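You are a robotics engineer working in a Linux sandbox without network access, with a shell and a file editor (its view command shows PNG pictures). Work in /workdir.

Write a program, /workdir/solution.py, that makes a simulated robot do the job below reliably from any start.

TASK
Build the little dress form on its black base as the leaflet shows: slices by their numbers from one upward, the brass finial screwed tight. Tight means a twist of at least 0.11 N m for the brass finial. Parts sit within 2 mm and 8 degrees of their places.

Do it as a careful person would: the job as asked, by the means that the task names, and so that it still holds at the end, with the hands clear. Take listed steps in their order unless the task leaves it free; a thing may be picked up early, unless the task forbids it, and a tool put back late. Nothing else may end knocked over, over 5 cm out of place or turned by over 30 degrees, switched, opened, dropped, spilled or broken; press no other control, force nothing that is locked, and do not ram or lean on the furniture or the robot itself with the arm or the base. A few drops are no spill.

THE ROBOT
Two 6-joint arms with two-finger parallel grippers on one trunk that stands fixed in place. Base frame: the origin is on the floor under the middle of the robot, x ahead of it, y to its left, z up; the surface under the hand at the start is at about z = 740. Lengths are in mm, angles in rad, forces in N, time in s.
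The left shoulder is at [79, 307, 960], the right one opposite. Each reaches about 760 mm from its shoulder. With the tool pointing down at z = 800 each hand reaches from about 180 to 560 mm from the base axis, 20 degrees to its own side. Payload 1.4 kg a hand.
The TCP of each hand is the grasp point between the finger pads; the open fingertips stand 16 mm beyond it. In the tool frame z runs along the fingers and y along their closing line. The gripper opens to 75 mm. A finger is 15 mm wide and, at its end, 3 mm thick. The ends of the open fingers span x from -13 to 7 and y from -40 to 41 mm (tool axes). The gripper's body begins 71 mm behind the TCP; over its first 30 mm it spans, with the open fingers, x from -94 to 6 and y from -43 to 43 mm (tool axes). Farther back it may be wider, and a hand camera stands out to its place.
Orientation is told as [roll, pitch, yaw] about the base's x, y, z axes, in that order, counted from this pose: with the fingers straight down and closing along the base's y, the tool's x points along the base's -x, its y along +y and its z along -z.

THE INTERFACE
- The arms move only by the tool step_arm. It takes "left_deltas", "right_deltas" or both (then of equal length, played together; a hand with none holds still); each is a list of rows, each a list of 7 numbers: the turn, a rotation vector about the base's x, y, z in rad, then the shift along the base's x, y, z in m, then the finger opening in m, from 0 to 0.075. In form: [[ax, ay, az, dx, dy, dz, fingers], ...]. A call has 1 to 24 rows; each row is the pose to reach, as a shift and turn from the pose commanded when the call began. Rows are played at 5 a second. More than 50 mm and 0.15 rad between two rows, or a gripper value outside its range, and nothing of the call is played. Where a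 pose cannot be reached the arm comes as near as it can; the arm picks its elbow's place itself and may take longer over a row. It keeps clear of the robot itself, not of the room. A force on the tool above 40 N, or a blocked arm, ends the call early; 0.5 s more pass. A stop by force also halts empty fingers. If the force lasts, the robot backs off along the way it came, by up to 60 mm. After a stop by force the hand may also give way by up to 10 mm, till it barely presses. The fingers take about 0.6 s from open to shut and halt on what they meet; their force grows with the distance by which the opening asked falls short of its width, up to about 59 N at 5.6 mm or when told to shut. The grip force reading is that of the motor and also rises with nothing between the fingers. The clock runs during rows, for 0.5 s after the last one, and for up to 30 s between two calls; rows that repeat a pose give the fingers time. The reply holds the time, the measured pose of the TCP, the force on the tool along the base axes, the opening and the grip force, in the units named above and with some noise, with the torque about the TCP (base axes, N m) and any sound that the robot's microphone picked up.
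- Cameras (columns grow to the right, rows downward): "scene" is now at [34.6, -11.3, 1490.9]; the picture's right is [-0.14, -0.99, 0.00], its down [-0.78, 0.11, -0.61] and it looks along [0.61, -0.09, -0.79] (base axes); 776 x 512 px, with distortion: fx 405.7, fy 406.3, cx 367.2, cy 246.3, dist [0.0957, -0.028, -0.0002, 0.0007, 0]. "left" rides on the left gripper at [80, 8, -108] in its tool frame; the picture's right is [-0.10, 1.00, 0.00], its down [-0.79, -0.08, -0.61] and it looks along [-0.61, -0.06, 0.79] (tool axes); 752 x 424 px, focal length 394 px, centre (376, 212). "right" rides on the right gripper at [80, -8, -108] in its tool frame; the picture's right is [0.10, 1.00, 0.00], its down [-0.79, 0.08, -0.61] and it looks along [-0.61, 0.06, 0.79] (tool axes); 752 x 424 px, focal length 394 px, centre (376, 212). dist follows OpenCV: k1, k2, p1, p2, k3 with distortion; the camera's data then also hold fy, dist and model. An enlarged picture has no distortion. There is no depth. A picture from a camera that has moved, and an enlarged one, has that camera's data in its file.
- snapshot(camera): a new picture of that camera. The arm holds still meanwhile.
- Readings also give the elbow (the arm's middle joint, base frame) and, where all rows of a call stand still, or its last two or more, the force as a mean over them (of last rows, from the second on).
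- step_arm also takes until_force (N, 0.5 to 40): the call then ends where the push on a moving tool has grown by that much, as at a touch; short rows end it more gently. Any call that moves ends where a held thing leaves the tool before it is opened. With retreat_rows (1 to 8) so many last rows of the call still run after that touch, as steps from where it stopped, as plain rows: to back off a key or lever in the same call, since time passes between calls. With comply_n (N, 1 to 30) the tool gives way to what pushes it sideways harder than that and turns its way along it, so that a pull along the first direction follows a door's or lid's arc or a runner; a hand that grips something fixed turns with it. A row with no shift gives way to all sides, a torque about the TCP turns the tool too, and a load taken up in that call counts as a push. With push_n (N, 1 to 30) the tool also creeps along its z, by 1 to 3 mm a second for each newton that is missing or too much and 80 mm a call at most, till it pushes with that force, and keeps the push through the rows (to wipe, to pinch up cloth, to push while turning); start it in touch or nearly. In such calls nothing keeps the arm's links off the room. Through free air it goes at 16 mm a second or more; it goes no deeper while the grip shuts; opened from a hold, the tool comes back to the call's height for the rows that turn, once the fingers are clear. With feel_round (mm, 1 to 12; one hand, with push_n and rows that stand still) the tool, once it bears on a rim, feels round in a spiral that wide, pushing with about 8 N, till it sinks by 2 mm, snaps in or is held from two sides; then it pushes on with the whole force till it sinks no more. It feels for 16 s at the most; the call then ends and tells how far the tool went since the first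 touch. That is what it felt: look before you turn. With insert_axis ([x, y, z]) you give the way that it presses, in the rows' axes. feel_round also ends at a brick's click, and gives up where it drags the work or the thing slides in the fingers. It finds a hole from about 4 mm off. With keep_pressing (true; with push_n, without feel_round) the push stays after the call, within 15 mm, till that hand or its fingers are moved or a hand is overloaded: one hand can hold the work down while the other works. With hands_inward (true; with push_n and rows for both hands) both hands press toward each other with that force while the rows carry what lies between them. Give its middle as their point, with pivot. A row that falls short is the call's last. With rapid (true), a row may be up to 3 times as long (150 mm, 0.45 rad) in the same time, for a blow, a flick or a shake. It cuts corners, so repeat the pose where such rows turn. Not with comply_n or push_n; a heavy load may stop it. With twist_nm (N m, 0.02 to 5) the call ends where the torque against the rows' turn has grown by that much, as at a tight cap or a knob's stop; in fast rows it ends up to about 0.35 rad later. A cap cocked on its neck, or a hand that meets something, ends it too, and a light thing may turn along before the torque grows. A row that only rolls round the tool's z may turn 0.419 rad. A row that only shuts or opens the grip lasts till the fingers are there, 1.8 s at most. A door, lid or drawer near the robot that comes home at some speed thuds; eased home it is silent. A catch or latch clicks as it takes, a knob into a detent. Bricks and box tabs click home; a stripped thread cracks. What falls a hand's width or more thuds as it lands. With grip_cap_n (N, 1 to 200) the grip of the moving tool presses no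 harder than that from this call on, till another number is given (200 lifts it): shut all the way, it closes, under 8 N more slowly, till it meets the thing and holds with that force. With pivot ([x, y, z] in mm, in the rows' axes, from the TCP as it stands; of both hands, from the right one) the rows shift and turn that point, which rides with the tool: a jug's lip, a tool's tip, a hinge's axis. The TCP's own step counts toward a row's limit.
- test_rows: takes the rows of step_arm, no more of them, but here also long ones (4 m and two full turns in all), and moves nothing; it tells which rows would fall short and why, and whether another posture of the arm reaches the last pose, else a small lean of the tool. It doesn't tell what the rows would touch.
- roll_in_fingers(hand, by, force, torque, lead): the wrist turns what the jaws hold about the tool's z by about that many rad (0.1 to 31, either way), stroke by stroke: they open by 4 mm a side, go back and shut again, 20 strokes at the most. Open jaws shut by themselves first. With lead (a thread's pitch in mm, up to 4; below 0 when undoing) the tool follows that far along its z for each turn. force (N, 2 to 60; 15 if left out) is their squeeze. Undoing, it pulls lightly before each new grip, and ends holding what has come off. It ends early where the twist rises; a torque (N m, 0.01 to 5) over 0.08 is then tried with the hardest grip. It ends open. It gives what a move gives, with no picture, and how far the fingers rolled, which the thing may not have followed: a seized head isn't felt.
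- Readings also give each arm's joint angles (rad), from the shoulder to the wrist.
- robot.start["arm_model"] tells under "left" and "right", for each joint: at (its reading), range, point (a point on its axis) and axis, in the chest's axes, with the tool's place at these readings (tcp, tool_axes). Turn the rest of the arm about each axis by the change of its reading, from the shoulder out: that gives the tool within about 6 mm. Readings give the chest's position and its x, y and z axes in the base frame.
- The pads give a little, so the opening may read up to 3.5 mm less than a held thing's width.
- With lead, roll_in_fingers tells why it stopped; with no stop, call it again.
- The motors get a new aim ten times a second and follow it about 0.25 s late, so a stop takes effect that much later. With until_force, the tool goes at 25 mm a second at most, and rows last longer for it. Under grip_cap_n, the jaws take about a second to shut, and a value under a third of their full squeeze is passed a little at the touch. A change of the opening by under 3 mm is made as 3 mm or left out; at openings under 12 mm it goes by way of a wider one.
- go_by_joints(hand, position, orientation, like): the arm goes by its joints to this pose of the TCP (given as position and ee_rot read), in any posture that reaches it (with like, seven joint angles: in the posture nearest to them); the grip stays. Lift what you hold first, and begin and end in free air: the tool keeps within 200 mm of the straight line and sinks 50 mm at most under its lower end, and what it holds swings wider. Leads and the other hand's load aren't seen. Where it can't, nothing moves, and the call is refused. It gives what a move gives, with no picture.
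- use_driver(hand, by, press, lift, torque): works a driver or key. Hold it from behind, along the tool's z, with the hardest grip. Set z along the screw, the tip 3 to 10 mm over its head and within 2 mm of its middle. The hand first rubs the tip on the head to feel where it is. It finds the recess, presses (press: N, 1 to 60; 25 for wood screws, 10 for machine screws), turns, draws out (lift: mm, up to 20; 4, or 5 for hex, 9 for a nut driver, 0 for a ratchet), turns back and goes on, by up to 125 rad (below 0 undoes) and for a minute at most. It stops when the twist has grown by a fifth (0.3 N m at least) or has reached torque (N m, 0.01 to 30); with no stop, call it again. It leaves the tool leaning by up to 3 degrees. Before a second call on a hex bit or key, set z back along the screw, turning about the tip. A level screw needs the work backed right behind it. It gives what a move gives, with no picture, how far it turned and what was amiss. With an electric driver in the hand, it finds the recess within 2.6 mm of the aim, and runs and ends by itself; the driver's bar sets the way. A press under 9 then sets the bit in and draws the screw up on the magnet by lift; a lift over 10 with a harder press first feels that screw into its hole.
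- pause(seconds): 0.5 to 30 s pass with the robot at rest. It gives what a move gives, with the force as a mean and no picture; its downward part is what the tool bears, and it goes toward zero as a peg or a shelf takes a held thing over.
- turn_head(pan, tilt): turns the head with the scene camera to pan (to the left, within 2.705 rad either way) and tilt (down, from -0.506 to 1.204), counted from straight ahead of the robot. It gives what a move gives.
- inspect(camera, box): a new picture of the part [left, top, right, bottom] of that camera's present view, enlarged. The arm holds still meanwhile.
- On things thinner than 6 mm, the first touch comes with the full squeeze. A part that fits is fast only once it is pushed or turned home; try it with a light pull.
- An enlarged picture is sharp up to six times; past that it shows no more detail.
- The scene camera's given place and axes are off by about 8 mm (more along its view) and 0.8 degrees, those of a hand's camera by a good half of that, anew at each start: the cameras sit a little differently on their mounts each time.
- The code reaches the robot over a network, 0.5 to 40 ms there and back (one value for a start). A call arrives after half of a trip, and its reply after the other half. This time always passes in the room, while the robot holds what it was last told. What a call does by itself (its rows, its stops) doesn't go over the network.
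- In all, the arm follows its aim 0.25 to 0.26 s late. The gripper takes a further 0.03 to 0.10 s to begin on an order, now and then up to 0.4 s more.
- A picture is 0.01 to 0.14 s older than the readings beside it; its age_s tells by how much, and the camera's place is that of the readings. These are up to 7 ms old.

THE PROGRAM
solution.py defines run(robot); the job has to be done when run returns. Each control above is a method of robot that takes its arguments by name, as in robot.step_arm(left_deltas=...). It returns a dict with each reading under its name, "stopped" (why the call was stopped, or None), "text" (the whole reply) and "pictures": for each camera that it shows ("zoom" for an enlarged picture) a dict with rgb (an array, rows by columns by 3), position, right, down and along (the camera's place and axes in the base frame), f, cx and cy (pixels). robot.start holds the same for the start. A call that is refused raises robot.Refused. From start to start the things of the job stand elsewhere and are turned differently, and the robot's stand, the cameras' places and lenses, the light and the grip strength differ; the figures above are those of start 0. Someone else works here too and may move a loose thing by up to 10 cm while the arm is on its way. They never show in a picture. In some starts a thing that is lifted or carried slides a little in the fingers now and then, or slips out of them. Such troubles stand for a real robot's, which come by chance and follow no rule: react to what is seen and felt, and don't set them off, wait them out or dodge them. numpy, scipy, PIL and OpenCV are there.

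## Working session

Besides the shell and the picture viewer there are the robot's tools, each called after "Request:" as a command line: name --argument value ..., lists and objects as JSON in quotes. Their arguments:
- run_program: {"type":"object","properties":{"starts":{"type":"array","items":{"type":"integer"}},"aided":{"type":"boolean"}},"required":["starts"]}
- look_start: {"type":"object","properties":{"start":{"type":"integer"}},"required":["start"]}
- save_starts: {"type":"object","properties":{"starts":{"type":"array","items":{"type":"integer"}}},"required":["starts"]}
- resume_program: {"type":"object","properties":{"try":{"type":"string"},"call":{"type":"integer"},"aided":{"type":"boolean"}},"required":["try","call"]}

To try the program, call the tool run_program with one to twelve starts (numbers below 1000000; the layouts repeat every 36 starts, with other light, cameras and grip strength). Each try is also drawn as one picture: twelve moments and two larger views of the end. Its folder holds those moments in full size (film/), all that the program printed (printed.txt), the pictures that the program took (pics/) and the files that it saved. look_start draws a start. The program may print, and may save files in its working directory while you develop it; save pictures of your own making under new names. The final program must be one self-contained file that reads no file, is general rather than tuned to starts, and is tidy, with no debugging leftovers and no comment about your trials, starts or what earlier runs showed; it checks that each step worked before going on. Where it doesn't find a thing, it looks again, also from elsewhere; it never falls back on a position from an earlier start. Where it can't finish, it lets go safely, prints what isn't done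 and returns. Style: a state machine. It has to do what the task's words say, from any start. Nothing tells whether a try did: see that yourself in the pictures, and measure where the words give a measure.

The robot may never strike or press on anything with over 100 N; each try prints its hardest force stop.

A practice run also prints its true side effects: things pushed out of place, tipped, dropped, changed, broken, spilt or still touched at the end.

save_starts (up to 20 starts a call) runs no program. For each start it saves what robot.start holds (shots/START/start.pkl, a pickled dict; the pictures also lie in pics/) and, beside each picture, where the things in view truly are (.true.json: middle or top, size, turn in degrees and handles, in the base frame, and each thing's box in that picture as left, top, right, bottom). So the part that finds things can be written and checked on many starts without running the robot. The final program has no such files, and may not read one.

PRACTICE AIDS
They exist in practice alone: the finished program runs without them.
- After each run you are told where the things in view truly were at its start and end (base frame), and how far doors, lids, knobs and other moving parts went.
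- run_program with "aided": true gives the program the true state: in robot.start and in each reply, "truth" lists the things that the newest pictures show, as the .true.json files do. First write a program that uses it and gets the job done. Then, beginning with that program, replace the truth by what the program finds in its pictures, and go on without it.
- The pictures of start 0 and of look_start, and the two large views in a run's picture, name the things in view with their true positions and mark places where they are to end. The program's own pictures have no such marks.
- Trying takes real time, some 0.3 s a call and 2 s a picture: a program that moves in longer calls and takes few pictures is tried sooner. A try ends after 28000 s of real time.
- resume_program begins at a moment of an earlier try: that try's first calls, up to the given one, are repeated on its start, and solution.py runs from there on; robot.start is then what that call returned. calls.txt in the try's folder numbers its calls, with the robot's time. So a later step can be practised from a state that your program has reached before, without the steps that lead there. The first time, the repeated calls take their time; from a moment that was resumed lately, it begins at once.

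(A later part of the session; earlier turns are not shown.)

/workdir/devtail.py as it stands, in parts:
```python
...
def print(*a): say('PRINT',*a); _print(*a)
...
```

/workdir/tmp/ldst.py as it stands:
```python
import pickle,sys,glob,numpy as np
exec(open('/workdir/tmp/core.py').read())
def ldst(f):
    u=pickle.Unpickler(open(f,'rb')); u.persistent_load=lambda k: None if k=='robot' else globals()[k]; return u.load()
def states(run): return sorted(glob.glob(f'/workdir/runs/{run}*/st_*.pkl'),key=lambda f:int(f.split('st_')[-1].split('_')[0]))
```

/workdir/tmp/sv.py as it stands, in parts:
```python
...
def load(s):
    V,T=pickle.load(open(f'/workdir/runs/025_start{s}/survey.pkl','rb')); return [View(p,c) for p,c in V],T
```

```bash
cd /workdir/tmp; cat > t7.py <<'E'
from ldst import *
np.set_printoptions(precision=1,suppress=True,linewidth=200)
run=sys.argv[1]
for f in states(run)[::4]:
    j=ldst(f); print(f.split('st_')[-1][:14].ljust(14),*[(a.grit*10).round().astype(int).tolist() for a in j.arms[:1]])
L,F=pickle.load(open(f'/workdir/runs/{run}/log.pkl','rb'))
for a,b in zip(sys.argv[2::2],sys.argv[3::2]):
  q0=None
  for e in L[int(a)-1:int(b)]:
    r=e['r']
    if 'right_position' not in r or e['name']!='step_arm': continue
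    q=np.delete(r['right_joint angles'],2)*1000; q0=q if q0 is None else q0
    print(e['n'],len(e['args'].get('right_deltas',[])),np.array(r['right_position']),(q-q0).round().astype(int),np.array(r['right_wrist_force']).round(),r['right_opening'])
  print(q0)
E
python3 t7.py 039_start2 550 564 1132 1150
```

```text
19_foot_calibr [[10, 10, 10, 10, 10, 10], [10, 10, 10, 10, 10, 10]]
96_stem_carry. [[10, 10, 12, 10, 12, 11], [12, 12, 11, 9, 12, 12]]
137_hem_choose [[10, 10, 12, 10, 12, 11], [12, 12, 11, 9, 13, 13]]
207_slice1_cho [[10, 11, 12, 10, 14, 12], [18, 12, 11, 8, 13, 13]]
247_slice1_cho [[10, 15, 12, 10, 22, 12], [22, 12, 16, 14, 11, 14]]
365_slice3_cho [[9, 15, 15, 10, 22, 15], [22, 11, 11, 12, 7, 11]]
442_slice5_cho [[9, 15, 15, 10, 20, 19], [22, 10, 10, 12, 7, 11]]
543_slice7_cho [[9, 16, 14, 11, 17, 19], [22, 10, 12, 16, 11, 9]]
590_slice7_rec [[8, 16, 14, 10, 22, 18], [22, 7, 16, 12, 11, 10]]
624_slice7_cho [[8, 16, 14, 11, 22, 18], [22, 7, 12, 8, 10, 10]]
655_slice7_cho [[8, 16, 14, 11, 20, 18], [22, 6, 11, 7, 9, 9]]
734_slice8_car [[7, 15, 15, 12, 21, 17], [22, 7, 19, 6, 9, 10]]
874_shoulder_c [[7, 13, 17, 10, 22, 15], [22, 8, 13, 18, 22, 13]]
955_neck_choos [[7, 14, 16, 12, 18, 17], [22, 8, 14, 18, 19, 16]]
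1014_disc_carr [[7, 14, 16, 12, 18, 17], [22, 7, 14, 18, 19, 17]]
1117_finial_th [[7, 14, 17, 12, 16, 15], [22, 8, 20, 19, 16, 15]]
1154_finial_en [[7, 12, 22, 12, 16, 20], [22, 17, 20, 19, 12, 11]]
1191_finial_re [[7, 12, 21, 12, 19, 19], [22, 18, 20, 19, 12, 11]]
1227_finial_ch [[7, 12, 20, 12, 20, 18], [22, 15, 20, 19, 12, 12]]
1292_finial_en [[7, 12, 19, 12, 21, 18], [21, 12, 20, 19, 12, 12]]
1330_finial_re [[7, 12, 20, 12, 20, 17], [22, 15, 20, 19, 12, 12]]
1366_finial_ch [[7, 12, 17, 12, 20, 17], [22, 12, 20, 19, 12, 12]]
1431_finial_en [[7, 12, 18, 12, 19, 14], [22, 12, 20, 19, 11, 12]]
550 6 [ 632.7 -281.6  780.7] [0 0 0 0 0 0] [ 0.  0. -1.] 39.0
552 4 [ 631.6 -281.4  780.6] [ 0 -2 -1 11  0  5] [-7. -0. -0.] 39.0
553 4 [ 631.6 -279.2  780.5] [  0  -2  -1  11 -16   4] [-4. -1.  0.] 39.0
554 4 [ 635.7 -278.2  786. ] [  0  -2 -26  28 -23   4] [-5.  1. -0.] 39.0
555 4 [ 633.5 -277.9  784.5] [  0   0 -26  41 -21  21] [-2.  0.  1.] 39.0
556 4 [ 634.9 -278.2  784.3] [  0   5 -40  49 -23   7] [-7.  0.  0.] 39.0
557 4 [ 631.6 -277.4  782.5] [  0   5 -40  65 -26   5] [-2. -0. -0.] 39.0
558 4 [ 631.2 -277.6  780.4] [  0  15 -55  84 -25   7] [-5. -0. -0.] 39.0
559 4 [ 633.9 -277.   783.6] [  0  14 -62  84 -25   7] [-8. -1. -0.] 39.0
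560 4 [ 633.  -277.9  780.3] [ -2  28 -83 109 -25   7] [-5. -2. -0.] 39.0
561 4 [ 633.3 -277.8  780.6] [ -2  26 -83 109 -25  14] [-8.  1. -0.] 39.0
562 4 [ 641.3 -276.7  792.9] [   0   26 -132  149  -25   25] [-1. -0.  2.] 39.0
563 4 [ 638.4 -277.1  784.4] [  -2   42 -132  149  -25   23] [-3. -1.  0.] 39.0
564 2 [ 639.2 -277.   785. ] [  -2   42 -132  145  -25   25] [-3. -0. -1.] 0.0
[  61.  920. 1443.   45. 1714.  157.]
1132 4 [ 495.7    0.1 1060.2] [0 0 0 0 0 0] [8. 2. 5.] 41.9
1134 4 [ 498.2    0.3 1041.4] [ -2  -5  82 -59   0   7] [-2.  0. -5.] 41.9
1135 4 [ 496.     3.  1066.6] [  -2  -66  124 -121  -24   21] [2. 2. 3.] 41.9
1136 4 [ 493.6    0.7 1037.2] [  -2  -66  218 -161  -12   46] [ 5.  1. -1.] 41.9
1137 4 [ 493.8    2.1 1072.2] [  -2 -127  216 -197  -19   46] [2. 0. 3.] 41.9
1138 4 [ 492.5   -0.2 1048.9] [  -2 -125  290 -225   -9   47] [ 1.  0. -0.] 41.9
1139 4 [ 495.     1.7 1052.9] [  -4 -125  284 -246  -16   68] [10.  4.  4.] 41.9
1140 4 [ 495.4    2.4 1066.9] [  -4 -178  340 -323  -16   94] [2. 2. 2.] 41.9
1141 4 [ 491.8    0.1 1045.8] [  -4 -176  407 -351   -7  135] [-5. -1. -4.] 41.9
1142 4 [ 492.1    0.3 1067. ] [  -5 -216  410 -377  -14  135] [4. 2. 5.] 41.9
1143 4 [ 497.5    2.2 1059. ] [  -5 -214  454 -445  -14  154] [3. 2. 2.] 41.9
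1144 4 [ 493.2   -0.4 1062.1] [  -9 -239  480 -454  -14  182] [6. 2. 4.] 41.9
1145 4 [ 499.4    0.6 1058.5] [  -9 -239  501 -501    4  182] [7. 2. 3.] 41.9
1146 2 [ 498.7    0.2 1057. ] [  -9 -239  506 -501    2  183] [9. 3. 4.] 21.4
1147 24 [ 490.1   15.5 1066. ] [ 387 -253  447 -450 1539 1515] [ -7. -10.  -5.] 21.4
1148 5 [ 489.7   14.  1064.7] [ 421  -34   56  -61 1723 1828] [ -6. -13.  -5.] 21.4
1149 2 [ 490.1   12.9 1066.1] [ 419  -34   52  -59 1724 1829] [0. 0. 0.] 41.4
1150 24 [ 497.3   -0.7 1056. ] [ -2  -5  26 -19   4  -2] [-14.  -4.  -6.] 41.4
[ 405.  750.  658. 1180.  705. -913.]
```

```bash
cd /workdir; wc -l src/*.py solution.py; cat src/d_arm.py
```

```text
   162 src/a_geometry.py
   181 src/b_shapes.py
   168 src/c_view.py
   286 src/d_arm.py
   374 src/e_plan.py
    79 src/f_gauge.py
   255 src/g_survey.py
   111 src/h_wrench.py
   409 src/i_job.py
  2140 solution.py
  4165 total
# ---------------------------------------------------------------- one arm: friction, calibration, camera

FRICTION = np.array([[-7, 0, -22, -25, -14, -12], [6, 0, 15, 22, 14, 12]]) / 1000  # lead that moves a joint down, up
JUMPINESS = np.array([0.5, 0.6, 1.0, 1.6, 1.2, 1.4]) / 1000
SUBSETS = np.array(list(itertools.product((0, 1), repeat=6)), float)
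MODEL_SPREAD = np.r_[0.02, 0.04, 0.04, 0.045, 0.03, 0.03, 3e-5, 4e-5, 1.5e-4, 1.5e-4, 0.01, 0.01, 0.014, [12.0] * 3]
CHARTED = inv(weights([0.006, 0.006, 0.03], [1.5, 1.5, 0.8]))  # the covariance of a pose that the head has measured
FALLEN = inv(weights(0.15, 8.0))  # the same for a part that does not rest flat on the table
WOBBLES = np.concatenate([np.eye(4)[None]] + [turn(axis, [-0.15, 0.15]) for axis in range(3)])


def camera_pose(picture):
    return pose(np.array([picture["right"], picture["down"], picture["along"]]).T, picture["position"])


def zoom_box(picture, camera, point, radius):
    """The part of a camera's picture that holds a ball, in the picture's own proportions."""
    size = np.array(picture["rgb"].shape[1::-1])
    local = apply(inv(camera), point)
    slope = local[:2] / max(local[2], 20.0)
    square = slope @ slope
    k1, k2 = picture.get("dist", (0, 0))[:2]
    pixel = slope * (1 + k1 * square + k2 * square ** 2) * picture["f"] + [picture["cx"], picture["cy"]]
    half = size / 2 * np.clip(2 * picture["f"] * radius / max(local[2], 20.0) / size[1], 1 / 6, 0.99)
    pixel = np.clip(pixel, half, size - half)
    return [int(v) for v in (*(pixel - half), *(pixel + half))]


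class Arm:
    """Moves in joint space, leads each joint by its friction and learns how its readings differ from the truth."""

    def __init__(self, robot, hand, readings):
        self.robot, self.hand, self.readings = robot, hand, readings
        self.lens = robot.start["pictures"][hand]
        self.mount = inv(self.read) @ camera_pose(self.lens)
        self.errors, self.doubt = np.zeros(16), np.diag(MODEL_SPREAD ** 2)
        self.command, self.opening, self.force = self.q, 75.0, 200
        self.grit, self.stuck = np.ones((2, 6)), np.zeros((2, 6))  # friction as learnt; leads that moved nothing
        self.load = None  # the name of the held part and its pose in the tool frame

    @property
    def read(self):
        roll, pitch, yaw = self.readings[self.hand + "_ee_rot"]
        return shift(*self.readings[self.hand + "_position"]) @ turn(2, yaw) @ turn(1, pitch) @ turn(0, roll) @ DOWN

    @property
    def q(self):
        """The joint angles that agree best with their own readings and with that of the tool's pose."""
        q = np.delete(self.readings[self.hand + "_joint angles"], 2)
        frames = chain(self.hand, q)
        J = jacobian(self.hand, frames, frames[-1][:3, 3])
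        weighted = J.T @ weights(0.0007, 0.12)
        return q + np.linalg.solve(weighted @ J + np.eye(6) / 0.0008 ** 2, weighted @ gap(self.read, frames[-1]))

    @property
    def pose(self):
        return self.model(self.q)

    @property
    def held(self):
        return self.pose @ self.load[1]

    @property
    def width(self):
        return self.readings[self.hand + "_opening"]

    def bend(self, q, errors):
        """What each joint's true angle exceeds its reading by: an offset and the sag under the hand's weight."""
        frames = chain(self.hand, q)
        lever = jacobian(self.hand, frames, frames[5][..., :3, 3] - 60 * frames[5][..., :3, 2])[..., 5, :]
        return errors[:6] + np.r_[0, errors[6:10], 0] * lever

    def stand(self, errors):
        at = shift(*shoulder(self.hand))
        return nudge(at, errors[10:]) @ inv(at)

    def frames(self, q, errors=None):
        errors = self.errors if errors is None else errors
        stand = self.stand(errors)
        return [stand @ frame for frame in chain(self.hand, q + self.bend(q, errors))]

    def model(self, q, errors=None):
        return self.frames(q, errors)[-1]

    def solve(self, T):
        q = joints(self.hand, inv(self.stand(self.errors)) @ T)
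        return q - self.bend(q - self.bend(q, self.errors), self.errors)

    def sensitivity(self, T):
        """How the seen pose of a thing at T changes with each error of the model."""
        q = self.q
        local = inv(self.model(q)) @ T
        return np.array([gap(self.model(q, self.errors + step) @ local, T) / step.sum()
                         for step in np.diag(MODEL_SPREAD / 50)]).T

    def learn(self, fit, expected, spread):
        """Correct the model by a thing that was expected at a pose with this covariance; returns its pose anew."""
        local, shared = inv(self.pose) @ fit.pose, self.doubt @ self.sensitivity(expected).T
        trust = inv(spread)
        self.errors = self.errors - shared @ trust @ gap(fit.pose, expected)
        self.doubt = self.doubt - shared @ (trust - trust @ inv(trust + fit.information / 4) @ trust) @ shared.T
        self.doubt += np.diag(MODEL_SPREAD / 100) ** 2
        return self.pose @ local

    def call(self, control, **arguments):
        reply = getattr(self.robot, control)(**arguments)
        self.readings.update(reply)
        return reply

    def jump(self, q):
        """Go by joints; this also tells the program anew which pose the arm is commanded to."""
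        T = chain(self.hand, q)[-1]
        angles = Rotation.from_matrix((T @ DOWN)[:3, :3]).as_euler("xyz")
        self.call("go_by_joints", hand=self.hand, position=T[:3, 3].tolist(), orientation=angles.tolist(),
                  like=np.insert(q, 2, 0).tolist())
        self.command = q

    def rows(self, commands):
        origin = chain(self.hand, self.command)[-1]
        return [(np.r_[gap(T, origin), self.opening] / [1, 1, 1, 1000, 1000, 1000, 1000]).tolist()
                for T in chain(self.hand, np.array(commands))[-1]]

    def play(self, commands, hold=0, **options):
        """Send joint commands as rows, cut to the length that a row may have; true if a twist limit ended them."""
        steps, last = [], self.command
        for q in np.clip(commands, LOW + 0.004, HIGH - 0.004):
            change = gap(chain(self.hand, q)[-1], chain(self.hand, last)[-1])
            count = int(max(norm(change[:3]) / 0.125, norm(change[3:]) / 42, abs(q - last).max() / 0.14)) + 1
            steps += list(np.linspace(last, q, count + 1)[1:])
            last = q
        steps += [last] * hold
        for first in range(0, len(steps), 24):
            batch = steps[first:first + 24]
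            reply = self.call("step_arm", **{self.hand + "_deltas": self.rows(batch)}, **options)
            self.command = self.q if reply["stopped"] else batch[-1]
            if "twist_nm" in options and "torque grew" in (reply["stopped"] or ""):
                return True
            mishaps = [line for line in reply["text"].splitlines() if "out of reach" in line or "leant on" in line]
            if reply["stopped"] or mishaps:
                self.jump(self.q)
                raise Trouble(reply["stopped"] or mishaps[0])
        return False

    def friction(self, q):
        """The leads at which each joint stops going down and going up; the shoulder's grow with the weight on it."""
        reach = norm(chain(self.hand, q)[5][:2, 3] - shoulder(self.hand)[:2])
        return self.grit * (FRICTION + np.outer([-0.002 - 6.5e-5 * reach, 0.008 + 3.5e-5 * reach], np.eye(6)[1]))

    def arrive(self, commands, goal, free=True):
        """Play commands, let the joints creep in, then slacken them so that none slips on; free if nothing is touched."""
        before, edges = self.q, self.friction(goal)
        self.play(list(commands) + [commands[-1]] * 2 + [goal + edges.mean(0)])
        lead, moved = commands[-1] - self.q, self.q - before
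        pushed = np.array([lead < edges[0] / 2, lead > edges[1] / 2])
        self.stuck = np.where(pushed, lead, np.where(abs(moved) > 0.003, 0, self.stuck))
        if free:
            slid = pushed & (abs(moved) > 0.004)
            self.grit = np.clip(self.grit * np.where(slid, 0.8 + 0.2 * lead / edges, 1), 0.6, 2.2)

    def follow(self, path, exact=False, free=True, **options):
        """Move through joint waypoints."""
        anchor, lead, commands = self.q, self.command - self.q, []
        for q in path:
            moves = abs(q - anchor) > 0.0015
            down, up = self.friction(q)
            lead = np.where(moves, np.where(q > anchor, up, down), lead)
            anchor = np.where(moves, q, anchor)
            commands.append(anchor + lead)
        self.stuck = np.zeros((2, 6))
        return self.arrive(commands, anchor, free) if exact else self.play(commands, **options)

    def line(self, T, step):
        """Joint waypoints along the straight way to pose T, and which of them the arm gets to on that way."""
        start = self.pose
        change = gap(T, start)
        count = int(max(norm(change[3:]) / step, norm(change[:3]) / (step / 200))) + 1
        path = self.solve(np.array([nudge(start, change * k / count) for k in range(1, count + 1)]))
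        return path, np.logical_and.accumulate(((path > LOW) & (path < HIGH)).all(1))

    def correct(self, change, point, scale):
        """Nudge the tool about a point with those joints that do so most surely; scale weighs the six errors."""
        q = self.q
        J = jacobian(self.hand, chain(self.hand, q), point) * scale[:, None]
        options = J * SUBSETS[:, None, :]
        moves = np.linalg.solve(options.swapaxes(1, 2) @ options + 1e-3 * np.eye(6),
                                ((change * scale) @ options)[..., None])[..., 0]
        edges = self.friction(q)
        edge, stuck = (np.where(moves > 0, pair[1], pair[0]) for pair in (edges, self.stuck))
        lead = np.sign(moves) * np.maximum(abs(0.9 * edge + moves), abs(stuck + 0.5 * moves) + 0.001)
        likely = (moves + 0.7 * (lead - 0.9 * edge - moves)) * SUBSETS
        noise = (JUMPINESS * SUBSETS) ** 2 + (0.1 * moves) ** 2
        best = (norm(likely @ J.T - change * scale) ** 2 + noise @ (J ** 2).sum(0))[1:].argmin() + 1
        self.arrive([q + np.where(SUBSETS[best] > 0, lead[best], edges.mean(0))], q + likely[best])

    def settle(self, T, within, offset=np.eye(4), scale=(30, 30, 25, 1, 1, 1), tries=12):
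        """Bring the frame at offset from the TCP to pose T as the joints read it; returns the weighted error."""
        for tried in range(tries + 1):
            now = self.pose @ offset
            change = gap(T, now)
            if norm(change * scale) < within * (1 + 0.1 * tried) or tried == tries:
                return norm(change * scale)
            self.correct(change, now[:3, 3], np.array(scale, float))

    def glide(self, T, step=15.0, exact=False, free=True):
        path, reached = self.line(T, step)
        if not reached.all():
            raise Trouble(f"the {self.hand} arm cannot go straight there")
        self.follow(path, exact, free)

    def withdraw(self, T):
        """Go straight towards pose T as far as the arm can."""
        path, reached = self.line(T, 15.0)
        if reached.any():
            self.follow(path[reached])

    def jaws(self, opening):
        self.opening = min(float(opening), 75.0)
        self.play([self.command], hold=1)

    def grip(self, width, force=200):
        """Shut the jaws on something that should be this wide."""
        self.opening = 0.0
        self.play([self.command], hold=1, **({} if force == self.force else {"grip_cap_n": force}))
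        self.force = force
        if not width - 4.5 < self.width < width + 3:
            raise Trouble(f"the jaws shut to {self.width:.1f} mm on something {width:.1f} mm wide")

    def let_go(self, back=30.0):
        """Open the jaws a little and draw them off what they held."""
        self.jaws(self.width + 16)
        self.load = None
        self.withdraw(shift(z=5) @ self.pose @ shift(z=-back))

    def look(self, point=None, radius=60.0):
        """A picture of the hand's camera, enlarged about a ball if one is given."""
        camera = self.pose @ self.mount
        if point is None:
            picture = self.robot.snapshot(camera=self.hand)["pictures"][self.hand]
        else:
            box = zoom_box(self.lens, camera, point, radius)
            picture = self.robot.inspect(camera=self.hand, box=box)["pictures"]["zoom"]
        covers = [(fingers(self.width), self.pose)]
        if self.load:
            covers.append((SHAPE[self.load[0]], self.held))
        return View(picture, camera, covers)

    def sight(self, shapes, T, what, covers=(), least=FOUND, fallen=False):
        """Look for a thing that is charted at T, by any of these shapes, and learn from it; its pose for this arm."""
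        J = self.sensitivity(T)
        spread = (FALLEN if fallen else CHARTED) + J @ self.doubt @ J.T
        reach = np.clip(3 * np.sqrt(np.diag(spread)[3:].max()), 6, 80)
        view = self.look(apply(T, shapes[0].middle), shapes[0].radius + reach)
        view.covers += covers
        fits = [view.find(shape, T, inv(spread), reach, WOBBLES[:None if fallen else 1]) for shape in shapes]
        fit = max(fits, key=lambda fit: fit.quality)
        if fit.quality < least or fit.length < 25:
            raise Trouble(f"the {what} is not where it was last seen")
        return self.learn(fit, T, spread)

    def follow_load(self, view, loose=False):
        """Find the held part anew in a picture of this hand's camera; loose if it may have shifted a good deal."""
        name, shape = self.load[0], SHAPE[self.load[0]]
        if self.width < 5:
            raise Trouble(f"the {name} has left the fingers")
        fit = view.fit(shape, self.held, self.held, weights(0.01, 0.5), (0.8, 0.5, 0.35, 0.35))
        if loose or fit.quality < 0.55:
            fit = max(fit, view.find(shape, self.held, weights(0.06, 2.5), 6), key=lambda one: one.quality)
        if loose and fit.quality < 0.5:
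            fit = max(fit, view.find(shape, self.held, weights(0.12, 4), 14, WOBBLES), key=lambda one: one.quality)
        if fit.quality < FOUND:
            raise Trouble("it is not where it was gripped")
        self.load = name, inv(self.pose) @ fit.pose
        view.covers[-1] = shape, fit.pose

    def find_load(self):
        self.follow_load(self.look(apply(self.held, SHAPE[self.load[0]].middle), SHAPE[self.load[0]].radius + 8), True)

    def find_fingers(self):
        """Learn where the camera sits on the hand from where it sees the fingers."""
        view = self.look(self.pose[:3, 3], 55)
        fit = view.find(view.covers[0][0], self.pose, weights(0.004, 5), 16)
        if fit.quality > 0.5:
            self.mount = inv(fit.pose) @ view.camera
        return fit.quality > 0.5
```

```bash
cd /workdir; cat build.py; cat src/devtail.py
```

```text
import sys,glob
# build.py (dev build) | final | core | resume RUN CALL [extra.py]
src=''.join(open(f).read() for f in sorted(glob.glob('/workdir/src/*.py')))
open('/workdir/tmp/core.py','w').write(src)
a=sys.argv[1] if len(sys.argv)>1 else ''
extra=''
if a=='resume':
    f=sorted(glob.glob(f'/workdir/runs/{sys.argv[2]}*/st_{sys.argv[3]}_*.pkl'))[0]; print(f); extra=f'\nRESUME={f!r}; N0={int(sys.argv[3])}\n'+''.join(open(x).read() for x in sys.argv[4:])
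elif a.endswith('.py'): extra=open(a).read()
if a=='final': open('/workdir/solution.py','w').write(src.rstrip()+'\n')
elif a!='core': open('/workdir/solution.py','w').write(src+extra+open('/workdir/devtail.py').read())cat: src/devtail.py: No such file or directory
```

```bash
cd /workdir; cat src/i_job.py
```

```text
# ---------------------------------------------------------------- the job

SEATED = 1.25  # the finial's height over the disc, as measured, below which it is about to bear on it
TWIST_LIMIT = 0.18  # N m, as the wrist reckons it
WIND_UP = np.radians(22)  # the stack gives 0.007 N m a degree, so this much spring shows a twist of over 0.15 N m
ROCKING = np.radians([36, -29, 23, -17, 12, -7, 3, 0])  # shares out the play of the joints between both ways
TRIES = ((0, 0), (0, 0), (1.2, 0), (-1.2, 0), (0, 1.2), (0, -1.2))  # how far aside a part is tried on its peg
PATIENCE = 10  # setbacks for each part


def parked(arm):
    return shift(200, -520 * SIDE[arm.hand], 980) @ tool(-0.9 * SIDE[arm.hand], 0.1)


class Job:
    """A state machine: each state does one step, checks that it worked and returns the next state."""

    def __init__(self, robot):
        readings = dict(robot.start)
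        self.robot, self.head, self.room = robot, Head(robot), Room()
        self.arms = [Arm(robot, hand, readings) for hand in SIDE]
        self.arm, self.move, self.gauge, self.wrench = self.arms[0], None, None, None
        self.near = None  # where the next part was last known to be
        self.setbacks = dict.fromkeys(ORDER, 0)
        self.calibrated = self.threaded = self.tight = False

    def run(self, state):
        while state:
            try:
                state = state()
            except (Trouble, self.robot.Refused) as trouble:
                print(f"{self.name}: {trouble}")
                self.setbacks[self.name] += 1
                if state in (self.pick, self.carry, self.insert, self.seat):
                    self.room.failed.append((self.name, self.arm.hand, self.move.grip))
                patient = self.setbacks[self.name] <= PATIENCE
                state = None if state == self.give_up else self.recover if patient else self.give_up

    @property
    def name(self):
        """The part that is next to go on."""
        return ORDER[self.room.built]

    @property
    def holding(self):
        """Whether the working hand has a part that would fall if it were let go."""
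        return bool(self.arm.load) and self.arm.width > 5 and not self.threaded

    def other(self, arm):
        return self.arms[arm is self.arms[0]]

    def travel(self, arm, q, exact=False):
        arm.follow(self.room.route(arm, q, self.other(arm)), exact)

    def park(self, arm):
        q = joints(arm.hand, parked(arm))
        if norm(q - arm.q) > 0.15:
            self.travel(arm, q)

    def make_room(self, poses):
        """Park the idle arm if it is near any of these tool poses."""
        idle = self.other(self.arm)
        balls = arm_balls(self.arm, self.arm.solve(np.array([T @ shift(z=-b) for T in poses for b in (0, BACK_OFF)])), 75)
        if self.room.clearance(idle, idle.q, np.zeros((1, 4)), idle.opening, other=balls)[0] < 40:
            self.park(idle)

    def eyes(self):
        """The cameras that search the table, each brought to its place in turn; the hands come first now and then."""
        def head():
            for pan, tilt in ((-0.1, 0.98), (-0.7, 1.05), (0.5, 1.05)):
                self.head.aim(pan, tilt)
                yield self.head

        def hands():
            base = self.room.base[:3, 3]
            middle = base + [50, 0, 0] if self.near is None else np.r_[self.near[:2], TABLE]
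            arms = sorted(self.arms, key=lambda arm: norm(shoulder(arm.hand) - middle))
            for aside, arm in itertools.product((0, 280), arms):
                point = base + [50, -aside * SIDE[arm.hand], 0] if aside else middle
                self.travel(arm, self.room.lookout(arm, self.other(arm), point, 0.5 * SIDE[arm.hand]), True)
                yield arm
                self.park(arm)

        for arm in self.arms:
            self.park(arm)
        if not self.calibrated:
            return head()
        return itertools.chain(*(hands(), head()) if self.setbacks[self.name] % 3 == 2 else (head(), hands()))

    # The states, in the order in which they are gone through.

    def begin(self):
        for arm in self.arms:
            arm.jump(joints(arm.hand, parked(arm)))
        return self.survey

    def survey(self):
        """Find the parts that are not charted, and any that have been moved; a doubtful find is sought further."""
        room = self.room
        scores = dict.fromkeys(room.loose, SURE)
        for looks, eye in enumerate(self.eyes()):
            names = ORDER[room.built:]
            wanted = [name for name in names if scores.get(name, 0) < SURE]
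            lost = (self.name, self.near) if self.near is not None else None
            finds = search(eye, names, wanted, room.covers(wanted), lost)
            if room.base is None and len(finds) > 8:
                self.head.level(finds)
            for find in finds:
                if find.score > scores.get(find.name, 0):
                    scores[find.name], room.loose[find.name] = find.score, find.place
            if "base" in room.loose:
                room.base, room.built = room.loose.pop("base"), 1
                Chart(eye.look()).furnish(room)
            needed = [self.name] if self.calibrated else ORDER[room.built:]
            if min(scores.get(name, 0) for name in needed) > SURE - 0.04 * (looks + 2 * (not self.calibrated)):
                break
        if self.name in room.loose:
            return self.choose if self.calibrated else self.calibrate
        if self.wrench:
            self.threaded = True
            return self.engage
        self.setbacks[self.name] += PATIENCE // 3
        self.near = None if self.setbacks[self.name] > PATIENCE // 2 else self.near
        raise Trouble("it is nowhere to be seen")

    def calibrate(self):
        """Let each arm learn its errors by looking at its fingers and, from three sides, at the base."""
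        for arm in self.arms:
            fingers_found = False
            for side in (0.0, -0.7, 0.7):
                self.travel(arm, self.room.lookout(arm, self.other(arm), self.room.base[:3, 3], side), True)
                fingers_found = fingers_found or arm.find_fingers()
                arm.sight([SHAPE["base"]], self.room.base, "base", self.room.covers(), FAINT)
            self.park(arm)
        self.calibrated = True
        return self.choose

    def choose(self):
        if self.name not in self.room.loose:
            return self.survey
        self.move = self.room.plan(self.name, self.arms)
        self.arm, self.near = self.move.arm, self.room.loose[self.name][:3, 3]
        self.make_room([T @ self.move.grip.pose for T in (self.room.loose[self.name], self.move.goal)])
        return self.pick

    def pick(self):
        arm, name, grip, room = self.arm, self.name, self.move.grip, self.room
        shape, charted = SHAPE[name], room.loose[name]
        shapes, fallen = [shape, OUTLINE[name]] if name == "finial" else [shape], not rests(name, charted)
        arm.opening = grip.opening
        self.travel(arm, arm.solve(charted @ grip.pose @ shift(z=-BACK_OFF)))
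        del room.loose[name]
        covers = [cover for cover in room.covers() if norm((cover[1] - charted)[:2, 3]) < 200]
        seen = arm.sight(shapes, charted, name, covers, fallen=fallen)
        arm.glide(seen @ grip.pose @ shift(z=-28))
        seen = arm.sight(shapes, seen if fallen else charted, name, covers, fallen=fallen)
        arm.glide(shift(z=1) @ seen @ grip.pose, 8, exact=True)
        view = arm.look(apply(seen, shape.middle), shape.radius + 3)
        fit = view.find(shape, seen, weights(0.04, 2.5) if fallen else weights([0.008, 0.008, 0.02], 1.5), 5)
        if fit.quality < 0.33:
            raise Trouble("it is not between the fingers")
        arm.settle(fit.pose @ grip.pose, 1.2)
        hold = inv(arm.pose) @ fit.pose
        arm.grip(grip.width)
        arm.load = name, hold
        arm.glide(shift(z=35) @ arm.pose)
        arm.find_load()
        if fallen:
            return self.stage
        return self.find_key if name == "neck" else self.replan if self.move.final else self.put_down

    def find_key(self):
        """The neck looks the same all round, so the other hand looks at the socket in its underside."""
        arm, watcher = self.arm, self.other(self.arm)
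        side = SIDE[watcher.hand]
        self.travel(watcher, watcher.solve(shift(300, -300 * side, 980) @ tool(0.9 * side, 1.1)))
        self.travel(arm, self.room.showing(arm, watcher), True)
        fit = watcher.look(arm.held[:3, 3], 32).find(SOCKET, arm.held, weights(0.03, 4), 14, turn(2, np.arange(36) * np.pi / 18))
        if fit.quality < FOUND:
            raise Trouble("its socket is not to be seen")
        arm.load = "neck", arm.load[1] @ turn(2, heading(inv(arm.held) @ fit.pose))
        return self.replan

    def replan(self):
        """Plan the rest of the move with the grip as it has turned out."""
        self.move = self.room.plan(self.name, self.arms, self.arm)
        self.make_room([self.move.goal @ self.move.grip.pose])
        return self.carry if self.move.final else self.put_down

    def stage(self):
        """Plan to put the part down, with the grip as it has turned out."""
        self.move = self.room.plan(self.name, self.arms, self.arm, stage=True)
        self.make_room([self.move.goal @ self.move.grip.pose])
        return self.put_down

    def put_down(self):
        """Set the part on the table, where it can be taken in a better grip."""
        arm, name, goal, shape = self.arm, self.name, self.move.goal, SHAPE[self.name]
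        self.travel(arm, arm.solve(shift(z=35) @ goal @ inv(arm.load[1])))
        with suppress(Trouble):
            arm.find_load()
        arm.glide(shift(z=6) @ goal @ inv(arm.load[1]))
        arm.glide(shift(z=-2) @ goal @ inv(arm.load[1]), 3, True, False)
        held, self.near = arm.held, goal[:3, 3]
        arm.let_go()
        fit = arm.look(apply(held, shape.middle), shape.radius + 8).find(shape, held, weights(0.03, 3), 8)
        arm.withdraw(arm.pose @ shift(z=-45))
        if fit.quality > FOUND and rests(name, goal):
            self.room.loose[name] = laid_flat(name, fit.pose, (arm.pose @ arm.mount)[:3, 3])
        return self.choose

    def carry(self):
        """Bring the part over the stack and the other hand's camera to its side."""
        arm, watcher, room, goal = self.arm, self.other(self.arm), self.room, self.move.goal
        below, seat = stack(room.built), room.seat(self.name)
        above = shift(z=PEG_HEIGHT[ORDER[room.built - 1]] + 30) @ goal @ inv(arm.load[1])
        self.travel(arm, arm.solve(shift(*-20 * unit(above[:3, 2] * [1, 1, 0])) @ above))
        post = room.watch_post(watcher, arm, goal @ inv(arm.load[1]))
        if norm(post - watcher.q) > 0:
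            self.travel(watcher, post, True)
        side_top = watcher.sight([below], seat, "stack", least=FAINT)
        arm.find_load()
        top = arm.sight([below], seat, "stack", least=FAINT)
        self.gauge = Gauge(arm, watcher, below, top, side_top, inv(seat) @ goal)
        self.gauge.hover(PEG_HEIGHT[ORDER[room.built - 1]] + 13)
        self.gauge.measure()
        return self.offer if self.name == "finial" else self.insert

    def insert(self):
        """Line the part up and lower it till the peg has gone in, trying a little to each side if it has not."""
        arm, gauge, peg = self.arm, self.gauge, PEG_HEIGHT[ORDER[self.room.built - 1]]
        for aside in TRIES:
            gauge.align(peg + 2.5, aside)
            height = gauge.sink(peg - 5, aside)
            if peg - 2 <= height < peg - 0.7:
                height = gauge.sink(peg - 6, aside)
            if height < peg - 2:
                return self.seat
            arm.glide(shift(z=peg + 3 - height) @ arm.pose, 3, True)
        raise Trouble("it does not go onto the peg")

    def seat(self):
        if self.gauge.sink(-1) > 1.2 and self.gauge.sink(-3) > 2.5:
            raise Trouble("it does not go home")
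        self.arm.let_go()
        return self.check

    def check(self):
        """See whether the released part sits on its seat; if it sits askew on the stack, it is taken again."""
        gauge, self.gauge, errors = self.gauge, None, []
        for error in gauge.released(self.name):
            if abs(error[5]) < 2.2 and norm(error[:2]) < 0.07:
                self.room.built, self.near = self.room.built + 1, None
                return self.choose
            errors.append(error)
        if errors:
            self.room.loose[self.name] = nudge(self.move.goal, errors[0])
        raise Trouble("it does not sit on its seat")

    def offer(self):
        """Lower the finial onto its stud. The thread takes it at a touch; after that, lifting it would lift the neck."""
        gauge, stud = self.gauge, PEG_HEIGHT["disc"]
        gauge.measure()
        for tried, aside in enumerate(TRIES):
            caught = not gauge.align(stud + 4, aside, stud + 0.8) and tried
            self.threaded = True
            if gauge.sink(stud - 3.5, aside) < stud - 0.6 or caught:
                return self.thread
            self.threaded = False
        raise Trouble("it does not go onto its stud")

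    def thread(self):
        """Give the finial its first turn in the grip in which it was brought."""
        arm, axis, start = self.arm, shift(*self.arm.held[:3, 3]), self.arm.pose
        self.gauge = None
        arm.follow(arm.solve(shift(z=-0.03 * np.arange(1, 13)) @ axis @ turn(2, -0.08 * np.arange(1, 13)) @ inv(axis) @ start), True, False)
        arm.let_go(45)
        return self.engage

    def engage(self):
        """Bring the arm with the longest stroke to the finial and let it find the stack's axis from both ends."""
        room, seat = self.room, self.room.seat("finial")
        self.arm = arm = max(self.arms, key=lambda arm: min(np.ptp(stroke_range(room, arm)), 1.45))
        rise, self.wrench = self.wrench.rise if self.wrench else 6.5, Wrench(arm, stroke_range(room, arm), seat)
        wrench, middle = self.wrench, np.mean(stroke_range(room, arm))
        wrench.rise, wrench.yaw, arm.opening = rise, middle, 42.0
        self.park(self.other(arm))
        room.loose["finial"] = shift(z=rise) @ seat
        self.travel(arm, arm.solve(knurl_grip(wrench.point, middle) @ shift(z=-45)), True)
        del room.loose["finial"]
        self.threaded = self.tight
        wrench.measure()
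        self.threaded = True
        arm.glide(knurl_grip(wrench.point, middle), 8)
        centres = {}
        for yaw in (middle, wrench.low, wrench.high):
            wrench.swing(yaw)
            centres[yaw] = wrench.top[:3, 3]
        wrench.centres = centres
        return self.straighten if self.tight else self.screw

    def screw(self):
        """Run the finial down with a grip so light that it would slip before it forced anything."""
        wrench = self.wrench
        for _ in range(45):
            before = wrench.rise
            for _ in range(4):
                if wrench.rise < SEATED:
                    return self.tighten
                wrench.take(wrench.high, 12)
                wrench.turn([wrench.low])
                wrench.release()
            if before - wrench.rise < 0.25:
                break
        raise Trouble("it does not go down its thread")

    def tighten(self):
        """Turn till the twist stops the hand, with the stack wound up like a spring as the proof of it."""
        wrench, limit, start = self.wrench, TWIST_LIMIT, self.wrench.high
        for _ in range(12):
            wrench.take(start, 30)
            if not wrench.turn([wrench.low], twist_nm=limit):
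                wrench.release()
                continue
            wound = None if wrench.hides_top else self.head.posture(self.room)[1]
            wrench.turn([min(wrench.yaw + 0.5, wrench.high)])
            wrench.release()
            wrench.arm.jump(wrench.arm.q)
            wrench.swing(wrench.aside)
            if wound is not None:
                self.tight = self.head.posture(self.room)[1] - wound > WIND_UP
                if self.tight:
                    return self.straighten
                limit += 0.03
            start = max(wrench.aside, wrench.low + 0.9)
        raise Trouble("it does not get tight")

    def straighten(self):
        """Tightening has taken up the play of every joint one way: rock the top till it stands square over the base.

        A joint only slides sideways while it turns, so an offset is taken out by rocking anew about a corrected axis.
        """
        wrench, aim = self.wrench, np.zeros(3)
        for tried in range(10):
            wrench.swing(wrench.aside)
            offset, twist = self.head.posture(self.room)
            if norm(offset) < 0.9 + 0.07 * tried and abs(twist) < np.radians(4.5):
                return self.finish
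            wholly = abs(twist) > np.radians(15) or norm(offset) > 1.8
            if wholly and tried:
                aim = np.clip(aim - 0.7 * offset, -5, 5)
            wrench.recentre(offset - aim * wholly, heading(self.room.base) + twist)
            swings = (ROCKING if wholly else ROCKING[-4:]) - twist
            start = (wrench.low + wrench.high - max(swings.max(), 0) - min(swings.min(), 0)) / 2
            wrench.take(start, 15, 1.0)
            wrench.turn(start + swings)
            wrench.top = wrench.top @ turn(2, -twist)
            if not wholly:
                wrench.centre_top()
            wrench.release()
        raise Trouble("the form does not stand square")

    def finish(self):
        self.arm.let_go(70)
        for arm in self.arms:
            self.park(arm)
        offset, twist = self.head.posture(self.room)
        print(f"Built, with the finial tight; the top stands {norm(offset):.1f} mm and {np.degrees(twist):.0f} degrees off.")

    def recover(self):
        """After a setback: get clear, then go on from what is still known."""
        arm = self.arm
        if self.room.base is None:
            return self.begin
        if arm.load:
            self.near = arm.held[:3, 3]
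        if self.holding:
            self.gauge, found = None, False
            arm.withdraw(shift(z=25) @ arm.pose)
            with suppress(Trouble):
                arm.find_load()
                found = True
            again = found and self.move.final and self.setbacks[self.name] % 2 and self.name != "neck"
            return self.replan if again else self.stage
        if norm(joints(arm.hand, parked(arm)) - arm.q) > 0.15:
            arm.let_go(50)
        if self.threaded:
            return self.engage
        return self.check if self.gauge else self.choose if self.calibrated else self.survey

    def give_up(self):
        """Say what is not done, put down what is in the hand and get clear."""
        if self.threaded:
            print("Not done: " + ("the form is not squared up" if self.tight else "the finial is not screwed tight"))
        else:
            print("Not done, for they are not put on: " + ", ".join(ORDER[self.room.built:]))
        if self.holding:
            self.arm.withdraw(shift(z=25) @ self.arm.pose)
            self.stage()
            self.put_down()
        elif norm(joints(self.arm.hand, parked(self.arm)) - self.arm.q) > 0.15:
            self.arm.let_go(50)
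        for arm in self.arms:
            self.park(arm)


def run(robot):
    job = Job(robot)
    job.run(job.begin)
```

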